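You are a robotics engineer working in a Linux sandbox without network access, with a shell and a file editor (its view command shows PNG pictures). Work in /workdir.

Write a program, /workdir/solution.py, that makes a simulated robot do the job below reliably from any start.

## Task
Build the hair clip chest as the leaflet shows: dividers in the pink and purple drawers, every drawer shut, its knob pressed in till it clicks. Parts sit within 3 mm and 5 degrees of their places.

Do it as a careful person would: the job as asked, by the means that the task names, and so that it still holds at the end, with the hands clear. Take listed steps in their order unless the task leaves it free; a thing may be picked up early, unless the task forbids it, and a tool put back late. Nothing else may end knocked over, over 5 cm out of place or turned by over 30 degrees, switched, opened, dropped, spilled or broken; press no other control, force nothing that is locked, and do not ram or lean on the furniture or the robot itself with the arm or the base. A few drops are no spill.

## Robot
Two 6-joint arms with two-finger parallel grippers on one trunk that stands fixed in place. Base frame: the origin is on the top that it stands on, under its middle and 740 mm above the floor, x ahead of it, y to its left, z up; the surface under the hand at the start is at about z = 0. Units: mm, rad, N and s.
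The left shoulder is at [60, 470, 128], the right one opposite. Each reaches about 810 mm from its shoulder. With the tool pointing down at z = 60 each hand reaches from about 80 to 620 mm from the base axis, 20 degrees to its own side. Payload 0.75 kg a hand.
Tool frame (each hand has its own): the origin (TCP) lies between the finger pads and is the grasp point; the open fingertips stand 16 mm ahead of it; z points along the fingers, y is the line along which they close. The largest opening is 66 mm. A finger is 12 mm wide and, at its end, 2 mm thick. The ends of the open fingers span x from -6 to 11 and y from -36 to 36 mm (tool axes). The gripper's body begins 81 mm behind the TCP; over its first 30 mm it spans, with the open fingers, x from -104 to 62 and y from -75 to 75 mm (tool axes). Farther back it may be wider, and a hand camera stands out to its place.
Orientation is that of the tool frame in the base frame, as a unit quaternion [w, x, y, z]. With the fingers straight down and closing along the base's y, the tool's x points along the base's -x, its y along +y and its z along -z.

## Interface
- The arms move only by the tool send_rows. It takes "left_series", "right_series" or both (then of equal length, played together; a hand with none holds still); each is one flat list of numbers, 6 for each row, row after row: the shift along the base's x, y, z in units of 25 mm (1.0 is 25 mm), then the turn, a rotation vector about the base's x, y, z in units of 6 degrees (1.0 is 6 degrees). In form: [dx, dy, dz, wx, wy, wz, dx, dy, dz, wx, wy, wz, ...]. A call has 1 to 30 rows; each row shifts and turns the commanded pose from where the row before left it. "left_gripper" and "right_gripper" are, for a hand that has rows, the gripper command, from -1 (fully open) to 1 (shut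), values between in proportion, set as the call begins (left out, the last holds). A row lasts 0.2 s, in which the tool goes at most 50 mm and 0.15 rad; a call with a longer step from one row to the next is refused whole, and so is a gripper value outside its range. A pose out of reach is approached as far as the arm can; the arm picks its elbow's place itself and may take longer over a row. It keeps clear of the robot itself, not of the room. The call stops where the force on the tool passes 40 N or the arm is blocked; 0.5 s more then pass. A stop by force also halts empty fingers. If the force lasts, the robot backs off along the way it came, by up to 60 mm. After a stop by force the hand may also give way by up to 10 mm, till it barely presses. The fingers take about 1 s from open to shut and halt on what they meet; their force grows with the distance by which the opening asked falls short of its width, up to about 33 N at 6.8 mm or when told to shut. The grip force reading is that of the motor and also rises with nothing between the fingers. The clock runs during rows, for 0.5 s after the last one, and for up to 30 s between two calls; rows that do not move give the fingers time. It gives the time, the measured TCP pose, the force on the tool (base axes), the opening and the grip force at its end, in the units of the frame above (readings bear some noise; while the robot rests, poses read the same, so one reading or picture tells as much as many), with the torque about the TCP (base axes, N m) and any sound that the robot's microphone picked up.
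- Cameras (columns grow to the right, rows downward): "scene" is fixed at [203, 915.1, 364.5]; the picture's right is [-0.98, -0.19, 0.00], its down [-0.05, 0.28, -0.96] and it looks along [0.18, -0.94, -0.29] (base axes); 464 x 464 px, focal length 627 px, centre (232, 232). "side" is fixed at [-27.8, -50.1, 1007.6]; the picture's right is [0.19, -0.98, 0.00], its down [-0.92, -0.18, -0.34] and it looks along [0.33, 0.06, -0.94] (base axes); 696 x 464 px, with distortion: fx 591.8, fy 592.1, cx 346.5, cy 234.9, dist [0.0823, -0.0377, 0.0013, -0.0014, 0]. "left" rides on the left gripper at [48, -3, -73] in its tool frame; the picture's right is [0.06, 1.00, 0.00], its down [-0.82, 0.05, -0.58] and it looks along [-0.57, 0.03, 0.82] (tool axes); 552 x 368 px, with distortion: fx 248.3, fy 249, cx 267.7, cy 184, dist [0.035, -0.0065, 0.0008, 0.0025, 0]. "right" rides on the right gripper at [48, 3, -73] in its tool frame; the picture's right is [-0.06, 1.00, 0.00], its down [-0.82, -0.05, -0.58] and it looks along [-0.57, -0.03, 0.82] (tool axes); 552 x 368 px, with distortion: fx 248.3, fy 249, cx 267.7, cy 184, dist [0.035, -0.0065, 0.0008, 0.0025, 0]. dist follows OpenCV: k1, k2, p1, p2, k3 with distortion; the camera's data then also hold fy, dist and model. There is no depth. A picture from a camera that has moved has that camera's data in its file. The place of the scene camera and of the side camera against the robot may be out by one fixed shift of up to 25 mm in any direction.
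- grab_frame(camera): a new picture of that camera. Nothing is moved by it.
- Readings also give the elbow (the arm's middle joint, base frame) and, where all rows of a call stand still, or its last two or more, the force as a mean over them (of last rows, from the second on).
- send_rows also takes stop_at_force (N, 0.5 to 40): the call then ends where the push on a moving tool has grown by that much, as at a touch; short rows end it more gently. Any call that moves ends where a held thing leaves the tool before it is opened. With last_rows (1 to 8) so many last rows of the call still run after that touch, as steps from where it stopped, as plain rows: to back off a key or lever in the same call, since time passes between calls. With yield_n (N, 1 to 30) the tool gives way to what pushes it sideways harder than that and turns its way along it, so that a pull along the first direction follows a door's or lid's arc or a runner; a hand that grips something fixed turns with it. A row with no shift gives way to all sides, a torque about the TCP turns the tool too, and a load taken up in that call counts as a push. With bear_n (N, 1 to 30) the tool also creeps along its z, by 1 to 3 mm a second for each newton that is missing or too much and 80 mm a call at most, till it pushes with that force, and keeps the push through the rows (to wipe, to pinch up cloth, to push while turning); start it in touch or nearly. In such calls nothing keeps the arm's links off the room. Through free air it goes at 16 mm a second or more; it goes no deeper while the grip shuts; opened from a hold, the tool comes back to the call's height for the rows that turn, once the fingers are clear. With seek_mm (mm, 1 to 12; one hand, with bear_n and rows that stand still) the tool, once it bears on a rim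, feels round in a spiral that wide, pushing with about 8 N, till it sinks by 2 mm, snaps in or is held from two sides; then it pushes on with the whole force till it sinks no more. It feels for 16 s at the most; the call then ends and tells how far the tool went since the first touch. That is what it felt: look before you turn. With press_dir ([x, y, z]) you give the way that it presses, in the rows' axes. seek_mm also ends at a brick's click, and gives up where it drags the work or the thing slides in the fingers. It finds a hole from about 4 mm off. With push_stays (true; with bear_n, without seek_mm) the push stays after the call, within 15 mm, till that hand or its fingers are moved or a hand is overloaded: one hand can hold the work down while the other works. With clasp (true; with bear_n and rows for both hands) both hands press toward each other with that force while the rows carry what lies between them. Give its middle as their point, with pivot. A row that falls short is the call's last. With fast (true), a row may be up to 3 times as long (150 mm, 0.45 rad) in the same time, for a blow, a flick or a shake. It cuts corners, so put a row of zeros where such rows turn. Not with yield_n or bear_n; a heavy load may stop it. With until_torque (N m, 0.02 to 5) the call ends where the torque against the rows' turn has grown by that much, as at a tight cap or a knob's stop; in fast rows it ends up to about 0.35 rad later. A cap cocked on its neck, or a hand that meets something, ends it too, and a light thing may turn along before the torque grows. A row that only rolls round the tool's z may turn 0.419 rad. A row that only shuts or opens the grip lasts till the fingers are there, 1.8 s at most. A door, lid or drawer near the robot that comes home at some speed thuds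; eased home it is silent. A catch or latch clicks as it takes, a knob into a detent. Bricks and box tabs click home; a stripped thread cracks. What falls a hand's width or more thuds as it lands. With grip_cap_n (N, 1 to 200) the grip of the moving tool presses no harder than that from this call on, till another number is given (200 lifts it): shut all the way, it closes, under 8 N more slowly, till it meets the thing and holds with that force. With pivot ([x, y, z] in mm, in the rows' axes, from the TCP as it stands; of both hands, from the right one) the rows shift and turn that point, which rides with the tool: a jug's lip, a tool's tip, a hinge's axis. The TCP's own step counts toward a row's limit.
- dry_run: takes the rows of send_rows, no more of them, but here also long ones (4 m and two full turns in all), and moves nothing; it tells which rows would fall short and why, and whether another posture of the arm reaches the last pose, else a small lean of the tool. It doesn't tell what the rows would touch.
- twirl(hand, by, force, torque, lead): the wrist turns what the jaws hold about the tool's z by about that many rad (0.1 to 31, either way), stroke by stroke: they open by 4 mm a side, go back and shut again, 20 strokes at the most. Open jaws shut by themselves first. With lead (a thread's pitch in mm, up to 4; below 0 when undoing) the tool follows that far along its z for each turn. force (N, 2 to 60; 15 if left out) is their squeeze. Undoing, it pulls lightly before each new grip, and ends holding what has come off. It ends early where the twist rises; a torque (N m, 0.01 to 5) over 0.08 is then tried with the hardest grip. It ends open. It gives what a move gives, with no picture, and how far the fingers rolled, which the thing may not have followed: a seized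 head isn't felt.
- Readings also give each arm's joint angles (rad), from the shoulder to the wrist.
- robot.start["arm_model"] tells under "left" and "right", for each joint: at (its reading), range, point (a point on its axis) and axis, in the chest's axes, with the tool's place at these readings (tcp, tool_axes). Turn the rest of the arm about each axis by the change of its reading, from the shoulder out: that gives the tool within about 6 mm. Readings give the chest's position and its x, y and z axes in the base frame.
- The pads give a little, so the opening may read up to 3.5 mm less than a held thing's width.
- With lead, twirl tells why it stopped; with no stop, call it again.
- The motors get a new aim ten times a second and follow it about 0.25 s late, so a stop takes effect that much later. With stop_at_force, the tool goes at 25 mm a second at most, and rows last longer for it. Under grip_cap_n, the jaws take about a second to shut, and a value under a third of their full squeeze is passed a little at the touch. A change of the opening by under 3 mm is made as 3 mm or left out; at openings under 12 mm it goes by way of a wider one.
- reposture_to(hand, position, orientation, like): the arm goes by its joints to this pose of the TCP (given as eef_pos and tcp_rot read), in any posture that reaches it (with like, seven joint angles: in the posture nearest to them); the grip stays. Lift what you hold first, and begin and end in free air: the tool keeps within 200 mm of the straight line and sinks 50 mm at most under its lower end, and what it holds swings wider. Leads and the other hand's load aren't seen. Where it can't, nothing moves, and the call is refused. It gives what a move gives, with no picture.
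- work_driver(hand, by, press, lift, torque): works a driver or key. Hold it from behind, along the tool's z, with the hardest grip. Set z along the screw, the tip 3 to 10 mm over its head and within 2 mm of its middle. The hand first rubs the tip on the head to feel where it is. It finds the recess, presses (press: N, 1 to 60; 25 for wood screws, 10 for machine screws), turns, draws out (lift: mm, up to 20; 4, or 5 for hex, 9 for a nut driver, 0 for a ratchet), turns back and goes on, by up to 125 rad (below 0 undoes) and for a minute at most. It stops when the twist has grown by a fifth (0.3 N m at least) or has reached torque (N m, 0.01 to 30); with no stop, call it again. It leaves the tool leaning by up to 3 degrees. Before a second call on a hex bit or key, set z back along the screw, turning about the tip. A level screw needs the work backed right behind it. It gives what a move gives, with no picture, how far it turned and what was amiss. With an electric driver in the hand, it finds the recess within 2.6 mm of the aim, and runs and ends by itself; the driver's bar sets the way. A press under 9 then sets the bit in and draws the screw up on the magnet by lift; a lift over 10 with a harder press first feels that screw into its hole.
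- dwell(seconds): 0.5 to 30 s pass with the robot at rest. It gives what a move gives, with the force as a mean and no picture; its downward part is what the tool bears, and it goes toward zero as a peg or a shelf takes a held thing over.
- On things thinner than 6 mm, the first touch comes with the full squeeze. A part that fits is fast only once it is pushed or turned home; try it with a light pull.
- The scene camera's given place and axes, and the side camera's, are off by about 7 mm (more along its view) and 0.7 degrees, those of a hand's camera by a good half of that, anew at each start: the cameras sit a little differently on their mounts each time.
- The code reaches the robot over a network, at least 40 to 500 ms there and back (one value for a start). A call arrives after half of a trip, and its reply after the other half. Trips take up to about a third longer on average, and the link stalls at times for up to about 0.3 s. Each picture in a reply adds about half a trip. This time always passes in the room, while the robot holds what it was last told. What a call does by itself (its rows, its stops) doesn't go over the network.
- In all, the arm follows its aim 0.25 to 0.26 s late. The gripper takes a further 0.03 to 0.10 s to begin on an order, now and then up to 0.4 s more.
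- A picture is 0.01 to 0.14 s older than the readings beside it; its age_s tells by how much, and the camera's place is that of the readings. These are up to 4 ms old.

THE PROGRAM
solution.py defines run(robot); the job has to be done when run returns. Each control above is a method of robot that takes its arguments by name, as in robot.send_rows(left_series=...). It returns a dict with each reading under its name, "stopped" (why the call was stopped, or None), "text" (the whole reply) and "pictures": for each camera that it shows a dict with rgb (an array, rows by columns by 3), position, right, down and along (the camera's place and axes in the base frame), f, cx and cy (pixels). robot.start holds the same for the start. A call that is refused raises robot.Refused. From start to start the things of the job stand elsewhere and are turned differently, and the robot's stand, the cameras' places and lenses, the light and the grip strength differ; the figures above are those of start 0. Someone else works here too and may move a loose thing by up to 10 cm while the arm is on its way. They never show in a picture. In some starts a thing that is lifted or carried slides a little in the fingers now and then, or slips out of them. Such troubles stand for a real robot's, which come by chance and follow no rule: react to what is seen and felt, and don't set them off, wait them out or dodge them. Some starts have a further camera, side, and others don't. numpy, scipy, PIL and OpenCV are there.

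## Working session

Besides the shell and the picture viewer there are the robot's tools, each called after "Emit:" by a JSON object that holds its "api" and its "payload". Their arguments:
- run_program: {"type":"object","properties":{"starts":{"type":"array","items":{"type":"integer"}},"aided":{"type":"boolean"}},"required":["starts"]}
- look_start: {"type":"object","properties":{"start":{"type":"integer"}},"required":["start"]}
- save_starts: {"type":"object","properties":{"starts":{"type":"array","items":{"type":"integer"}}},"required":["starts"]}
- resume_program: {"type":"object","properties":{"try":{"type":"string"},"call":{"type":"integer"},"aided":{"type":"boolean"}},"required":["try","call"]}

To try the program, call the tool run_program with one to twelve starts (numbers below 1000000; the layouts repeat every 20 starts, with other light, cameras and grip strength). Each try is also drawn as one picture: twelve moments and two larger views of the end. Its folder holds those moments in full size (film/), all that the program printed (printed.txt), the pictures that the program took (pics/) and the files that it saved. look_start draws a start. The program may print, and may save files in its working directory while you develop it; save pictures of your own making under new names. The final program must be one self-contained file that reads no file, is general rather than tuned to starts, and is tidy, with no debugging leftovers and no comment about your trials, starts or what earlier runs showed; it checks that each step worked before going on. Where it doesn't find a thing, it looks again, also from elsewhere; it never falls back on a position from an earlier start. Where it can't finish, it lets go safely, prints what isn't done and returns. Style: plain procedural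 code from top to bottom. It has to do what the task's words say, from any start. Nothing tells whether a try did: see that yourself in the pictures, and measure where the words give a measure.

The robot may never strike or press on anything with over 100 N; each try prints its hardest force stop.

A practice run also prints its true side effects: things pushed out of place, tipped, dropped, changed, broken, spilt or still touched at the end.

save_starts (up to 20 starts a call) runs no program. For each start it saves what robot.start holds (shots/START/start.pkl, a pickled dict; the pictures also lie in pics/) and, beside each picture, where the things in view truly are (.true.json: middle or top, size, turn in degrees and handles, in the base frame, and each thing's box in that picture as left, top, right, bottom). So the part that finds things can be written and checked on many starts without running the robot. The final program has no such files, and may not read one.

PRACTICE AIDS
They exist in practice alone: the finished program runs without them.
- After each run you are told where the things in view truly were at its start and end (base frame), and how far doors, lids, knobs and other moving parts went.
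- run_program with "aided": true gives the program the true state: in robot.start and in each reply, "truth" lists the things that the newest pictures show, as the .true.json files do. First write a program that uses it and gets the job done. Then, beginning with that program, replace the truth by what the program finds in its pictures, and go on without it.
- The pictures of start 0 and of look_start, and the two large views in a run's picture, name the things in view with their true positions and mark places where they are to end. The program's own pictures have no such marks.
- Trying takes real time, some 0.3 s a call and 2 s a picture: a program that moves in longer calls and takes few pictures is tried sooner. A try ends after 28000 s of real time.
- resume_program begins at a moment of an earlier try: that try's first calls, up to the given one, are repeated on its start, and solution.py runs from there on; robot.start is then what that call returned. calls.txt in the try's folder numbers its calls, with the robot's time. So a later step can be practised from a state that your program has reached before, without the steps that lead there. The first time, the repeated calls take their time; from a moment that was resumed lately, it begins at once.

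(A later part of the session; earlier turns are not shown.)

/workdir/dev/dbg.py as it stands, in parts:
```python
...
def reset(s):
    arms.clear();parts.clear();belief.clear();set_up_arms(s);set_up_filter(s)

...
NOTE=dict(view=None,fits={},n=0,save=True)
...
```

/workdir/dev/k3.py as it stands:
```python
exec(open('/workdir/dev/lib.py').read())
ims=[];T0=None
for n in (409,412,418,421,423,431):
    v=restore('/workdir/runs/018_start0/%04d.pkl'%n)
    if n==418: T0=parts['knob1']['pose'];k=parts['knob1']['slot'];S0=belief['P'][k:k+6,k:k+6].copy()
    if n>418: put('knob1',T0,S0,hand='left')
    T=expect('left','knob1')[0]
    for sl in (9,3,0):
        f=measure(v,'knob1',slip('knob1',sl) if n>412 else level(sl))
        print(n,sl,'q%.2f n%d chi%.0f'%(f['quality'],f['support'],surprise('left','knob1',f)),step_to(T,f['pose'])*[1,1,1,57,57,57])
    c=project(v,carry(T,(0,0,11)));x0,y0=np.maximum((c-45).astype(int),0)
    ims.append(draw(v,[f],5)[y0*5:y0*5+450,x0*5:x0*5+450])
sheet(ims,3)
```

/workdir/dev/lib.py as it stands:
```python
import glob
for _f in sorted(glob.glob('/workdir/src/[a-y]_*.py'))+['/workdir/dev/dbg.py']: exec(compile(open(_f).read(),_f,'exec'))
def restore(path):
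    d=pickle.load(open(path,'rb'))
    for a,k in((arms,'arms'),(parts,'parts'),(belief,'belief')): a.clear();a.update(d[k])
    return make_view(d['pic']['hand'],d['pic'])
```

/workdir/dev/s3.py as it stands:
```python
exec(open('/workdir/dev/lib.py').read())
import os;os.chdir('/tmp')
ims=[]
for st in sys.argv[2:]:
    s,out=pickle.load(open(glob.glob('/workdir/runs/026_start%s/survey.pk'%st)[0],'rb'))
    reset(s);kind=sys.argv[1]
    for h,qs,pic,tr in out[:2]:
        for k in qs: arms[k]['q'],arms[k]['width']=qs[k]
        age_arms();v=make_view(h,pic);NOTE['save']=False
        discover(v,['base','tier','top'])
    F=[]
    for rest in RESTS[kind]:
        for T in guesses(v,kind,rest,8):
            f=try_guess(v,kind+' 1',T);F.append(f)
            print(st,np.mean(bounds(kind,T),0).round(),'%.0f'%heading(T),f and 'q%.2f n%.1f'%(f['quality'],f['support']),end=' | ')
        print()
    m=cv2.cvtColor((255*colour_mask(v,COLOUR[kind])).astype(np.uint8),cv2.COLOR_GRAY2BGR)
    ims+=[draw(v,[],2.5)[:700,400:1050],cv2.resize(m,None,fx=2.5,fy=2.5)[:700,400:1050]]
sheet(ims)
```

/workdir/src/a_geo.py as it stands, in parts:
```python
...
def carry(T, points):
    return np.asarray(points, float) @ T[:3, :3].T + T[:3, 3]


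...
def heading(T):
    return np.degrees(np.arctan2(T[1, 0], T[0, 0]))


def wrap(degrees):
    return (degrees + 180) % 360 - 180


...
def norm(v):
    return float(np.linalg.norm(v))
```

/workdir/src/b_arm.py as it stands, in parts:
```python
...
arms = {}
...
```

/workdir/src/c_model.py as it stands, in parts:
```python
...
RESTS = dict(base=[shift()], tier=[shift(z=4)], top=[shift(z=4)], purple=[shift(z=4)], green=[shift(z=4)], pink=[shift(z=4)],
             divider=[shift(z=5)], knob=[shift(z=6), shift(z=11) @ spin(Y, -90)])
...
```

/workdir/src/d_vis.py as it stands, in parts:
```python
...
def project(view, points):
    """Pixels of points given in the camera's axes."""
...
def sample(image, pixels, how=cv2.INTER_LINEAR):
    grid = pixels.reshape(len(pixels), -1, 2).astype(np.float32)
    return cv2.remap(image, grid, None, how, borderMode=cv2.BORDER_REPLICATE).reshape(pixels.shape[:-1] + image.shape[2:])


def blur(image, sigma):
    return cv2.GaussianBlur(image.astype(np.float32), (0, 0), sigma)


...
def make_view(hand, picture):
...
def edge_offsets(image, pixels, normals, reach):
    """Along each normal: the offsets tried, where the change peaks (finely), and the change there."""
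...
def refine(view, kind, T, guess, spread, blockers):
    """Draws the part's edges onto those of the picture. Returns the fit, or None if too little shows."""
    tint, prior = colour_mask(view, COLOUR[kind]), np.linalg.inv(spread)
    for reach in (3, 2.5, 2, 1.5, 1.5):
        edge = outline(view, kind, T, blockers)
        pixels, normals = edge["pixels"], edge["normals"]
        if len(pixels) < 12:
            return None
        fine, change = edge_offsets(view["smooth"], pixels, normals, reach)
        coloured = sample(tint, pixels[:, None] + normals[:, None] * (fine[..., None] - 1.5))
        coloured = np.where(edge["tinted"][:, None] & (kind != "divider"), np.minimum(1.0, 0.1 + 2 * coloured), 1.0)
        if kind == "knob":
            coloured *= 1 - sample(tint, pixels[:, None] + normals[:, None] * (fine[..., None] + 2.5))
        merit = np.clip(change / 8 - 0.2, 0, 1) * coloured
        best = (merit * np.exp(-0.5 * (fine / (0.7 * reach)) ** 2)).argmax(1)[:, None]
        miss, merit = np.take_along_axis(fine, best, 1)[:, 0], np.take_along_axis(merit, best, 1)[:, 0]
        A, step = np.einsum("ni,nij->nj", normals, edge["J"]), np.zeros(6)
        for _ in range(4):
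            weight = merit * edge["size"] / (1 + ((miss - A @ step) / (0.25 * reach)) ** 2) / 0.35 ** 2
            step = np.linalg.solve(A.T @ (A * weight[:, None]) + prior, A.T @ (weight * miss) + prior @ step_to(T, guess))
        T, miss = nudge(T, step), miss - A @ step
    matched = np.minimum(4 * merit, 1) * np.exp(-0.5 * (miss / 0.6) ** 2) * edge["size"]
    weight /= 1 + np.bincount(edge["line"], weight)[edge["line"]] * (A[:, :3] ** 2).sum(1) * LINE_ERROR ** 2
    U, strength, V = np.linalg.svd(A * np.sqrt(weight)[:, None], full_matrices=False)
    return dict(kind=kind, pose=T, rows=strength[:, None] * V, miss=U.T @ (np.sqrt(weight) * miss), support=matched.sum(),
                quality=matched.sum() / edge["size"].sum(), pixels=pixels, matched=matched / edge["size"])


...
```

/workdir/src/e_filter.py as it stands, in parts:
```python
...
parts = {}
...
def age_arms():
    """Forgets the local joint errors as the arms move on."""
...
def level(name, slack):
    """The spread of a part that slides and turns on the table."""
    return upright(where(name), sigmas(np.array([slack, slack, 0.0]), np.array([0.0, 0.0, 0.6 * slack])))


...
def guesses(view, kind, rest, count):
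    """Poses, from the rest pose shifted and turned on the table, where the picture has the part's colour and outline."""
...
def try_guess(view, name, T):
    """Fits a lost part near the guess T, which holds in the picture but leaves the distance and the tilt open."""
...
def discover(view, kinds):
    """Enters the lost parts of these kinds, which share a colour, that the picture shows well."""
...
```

View /workdir/v/a.jpg

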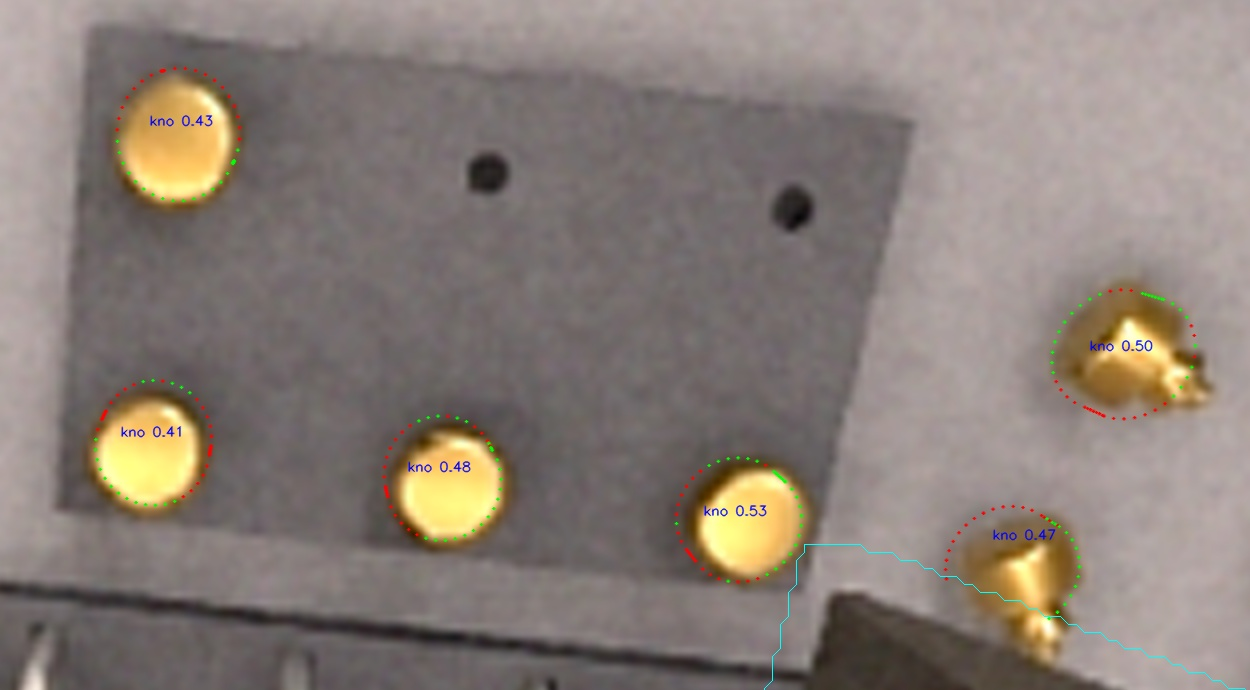

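```bash
cd /workdir && python3 - <<'EOF'
p='src/d_vis.py';s=open(p).read()
s=s.replace('''        fine, change = edge_offsets(view["smooth"], pixels, normals, reach)
        coloured''','''        fine, change = edge_offsets(40 * blur(tint, 0.7)[..., None] if kind == "knob" else view["smooth"], pixels, normals, reach)
        coloured''')
s=s.replace('''        for _ in range(4):
            weight = merit * edge["size"] / (1 + ((miss - A @ step) / (0.25 * reach)) ** 2) / 0.35 ** 2
''','''        if kind == "knob":
            # Brass glints, so its colour gives the edge, and that lies a little off all round.
            share = 0.85 * merit / (merit.sum() + 1e-6)
            A, miss = 0.6 * (A - share @ A), 0.6 * (miss - share @ miss)
        for _ in range(4):
            weight = merit * edge["size"] / (1 + ((miss - A @ step) / (0.25 * reach)) ** 2) / 0.35 ** 2
''')
open(p,'w').write(s)
p='dev/k3.py';s=open(p).read()
s=s.replace("level(sl)","level('knob1',sl)").replace("    if n==418: T0","    for p in parts.values(): p.setdefault('lost',False)\n    if n==418: T0")
open(p,'w').write(s)
EOF
python3 dev/s3.py knob 9;python3 dev/k3.py; cat > dev/s5.py <<'EOF'
exec(open('/workdir/dev/lib.py').read())
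for st in sys.argv[1:]:
    s,out=pickle.load(open(glob.glob('/workdir/runs/026_start%s/survey.pk'%st)[0],'rb'))
    reset(s);kind='divider'
    for h,qs,pic,tr in out[:3]:
        for k in qs: arms[k]['q'],arms[k]['width']=qs[k]
        age_arms();v=make_view(h,pic);NOTE['save']=False
        discover(v,['base','tier','top'])
        light=blur(v['rgb'].mean(2),.7)/arms[h]['light']
        for T in guesses(v,kind,RESTS[kind][0],10):
            f=try_guess(v,kind+' 1',T)
            if f and f['quality']>.62:
                ok=any(norm(T[:2,3]-t['centre'][:2])<25 and abs(wrap(2*heading(T)))<20 for t in tr if 'divider' in t['name'])
                L=lambda y:np.median(sample(light,project(v,carry(f['pose'],[(x,y,28) for x in range(-20,21,4)]))))
                print(st,'TRUE ' if ok else 'false','q%.2f L%.2f side %.2f %.2f'%(f['quality'],L(0),L(-5),L(5)),end=' | ')
    print()
EOF
(cd /tmp; python3 /workdir/dev/s5.py 3 9 10 11 14 17)
```

```text
9 [316. 189.  16.] 56 q0.97 n7.7 | 9 [277. 191.  16.] 38 q0.89 n7.5 | 9 [317. 230.  16.] 148 q0.98 n7.8 | 9 [319. 270.  16.] 164 q0.97 n7.9 | 9 [294. 315.  16.] 125 q0.55 n5.0 | 9 [323. 308.  16.] 92 q0.49 n2.7 | 
9 [318. 230.  11.] 18 q0.46 n4.1 | 9 [318. 230.  11.] -162 q0.63 n5.6 | 9 [317. 189.  11.] 132 q0.48 n4.4 | 9 [317. 189.  11.] -48 q0.50 n4.6 | 9 [318. 230.  11.] 50 q0.55 n4.9 | 9 [318. 230.  11.] -130 q0.53 n4.9 | 9 [317. 189.  11.] 101 q0.52 n4.9 | 9 [317. 189.  11.] -79 q0.44 n4.2 | 
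409 9 q0.93 n10 chi1 [ 4.65 -1.55 -0.21 -0.01  0.02  0.38]
409 3 q0.93 n10 chi1 [ 4.62 -1.55 -0.18 -0.02  0.01  0.11]
409 0 q0.93 n10 chi1 [ 4.61 -1.55 -0.17 -0.02  0.01  0.08]
412 9 q0.77 n13 chi2 [-0.5  -0.17 -0.14 -0.08 -0.03  1.88]
412 3 q0.73 n13 chi2 [-0.47 -0.14 -0.18 -0.08 -0.03  0.18]
412 0 q0.75 n13 chi2 [-0.03 -0.13 -0.43 -0.1  -0.05  0.14]
418 9 q0.76 n12 chi21 [ 0.47  0.12 -1.27 -0.23 10.42 -0.12]
418 3 q0.35 n5 chi1 [ 0.39  0.21 -0.23  0.16 -0.24  0.11]
418 0 q0.34 n4 chi1 [ 0.1   0.19 -0.15  0.17 -0.04  0.08]
421 9 q0.17 n2 chi1 [-0.34 -0.49 -0.89 -1.49  1.65 -0.78]
421 3 q0.17 n2 chi0 [-0.    0.   -0.16  0.06  0.14  0.03]
421 0 q0.11 n1 chi0 [ 0.1  -0.26  0.17 -0.39 -0.06 -0.12]
423 9 q0.54 n8 chi165 [  7.99   0.06  -1.64  -0.46 -30.77  -0.21]
423 3 q0.41 n6 chi3 [-2.02 -0.17  0.37  0.12  2.14  0.08]
423 0 q0.44 n6 chi1 [-0.4   0.16 -0.51  0.18  0.45  0.09]
431 9 q0.09 n1 chi2 [-0.77 -0.41 -2.47 -0.8   1.16 -0.42]
431 3 q0.45 n7 chi10 [-2.81  0.03 -0.25 -0.2   9.06 -0.12]
431 0 q0.36 n5 chi1 [-0.3   0.18 -0.56  0.09  0.17  0.04]
3 false q0.79 L0.79 side 0.50 0.76 | 3 false q0.78 L0.83 side 0.51 0.84 | 3 false q0.70 L0.79 side 0.52 0.82 | 3 false q0.80 L0.71 side 0.45 0.69 | 3 TRUE  q0.82 L0.92 side 0.39 0.32 | 3 false q0.81 L0.71 side 0.46 0.70 | 3 TRUE  q0.85 L1.02 side 0.27 0.37 | 3 TRUE  q0.77 L1.10 side 0.40 0.33 | 3 false q0.79 L0.90 side 0.51 0.93 | 3 false q0.70 L0.80 side 0.50 0.81 | 3 TRUE  q0.80 L1.09 side 0.35 0.40 | 
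9 false q0.65 L0.98 side 0.59 1.06 | 9 TRUE  q0.91 L1.08 side 0.40 0.36 | 9 TRUE  q0.95 L1.22 side 0.39 0.32 | 9 false q0.63 L0.84 side 0.63 1.03 | 9 false q0.75 L0.93 side 1.08 1.03 | 9 TRUE  q0.95 L1.19 side 0.33 0.32 | 9 false q0.74 L0.91 side 1.05 0.98 | 9 false q0.78 L0.95 side 1.08 1.06 | 9 false q0.63 L1.00 side 1.12 1.05 | 
10 false q0.74 L0.67 side 0.82 0.32 | 10 false q0.63 L0.67 side 0.32 0.82 | 10 false q0.76 L0.68 side 0.73 0.37 | 10 TRUE  q0.95 L1.31 side 0.35 0.27 | 10 false q0.67 L0.98 side 0.73 1.23 | 10 false q0.62 L1.00 side 0.70 1.22 | 10 false q0.66 L0.98 side 0.71 1.21 | 10 TRUE  q0.95 L1.22 side 0.37 0.31 | 10 false q0.73 L1.00 side 1.15 1.09 | 10 TRUE  q0.92 L1.20 side 0.42 0.38 | 10 false q0.67 L1.02 side 1.15 1.10 | 10 TRUE  q0.91 L1.20 side 0.37 0.42 | 
11 TRUE  q0.69 L1.21 side 0.58 0.45 | 11 TRUE  q0.86 L1.07 side 0.32 0.36 | 11 TRUE  q0.82 L1.08 side 0.25 0.36 | 11 TRUE  q0.80 L1.15 side 0.30 0.36 | 11 TRUE  q0.84 L1.07 side 0.36 0.32 | 11 TRUE  q0.79 L1.08 side 0.43 0.52 | 
14 TRUE  q0.84 L1.04 side 0.32 0.35 | 14 TRUE  q0.78 L1.05 side 0.27 0.38 | 14 TRUE  q0.85 L0.99 side 0.35 0.41 | 14 false q0.78 L0.84 side 0.48 0.90 | 14 false q0.74 L0.87 side 0.52 0.98 | 14 false q0.71 L0.78 side 0.50 0.80 | 14 false q0.76 L0.79 side 0.48 0.78 | 14 false q0.66 L0.84 side 0.50 0.89 | 14 TRUE  q0.83 L1.10 side 0.43 0.38 | 14 false q0.65 L0.84 side 0.51 0.89 | 14 false q0.71 L0.87 side 0.46 0.94 | 
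17 false q0.75 L0.63 side 0.78 0.29 | 17 TRUE  q0.92 L1.11 side 0.34 0.36 | 17 false q0.78 L0.72 side 0.38 0.87 | 17 false q0.85 L0.72 side 0.39 0.90 | 17 TRUE  q0.94 L1.13 side 0.30 0.31 | 17 false q0.74 L0.88 side 1.01 0.95 | 17 TRUE  q0.94 L1.19 side 0.37 0.33 | 17 false q0.87 L0.88 side 1.01 0.95 | 
```

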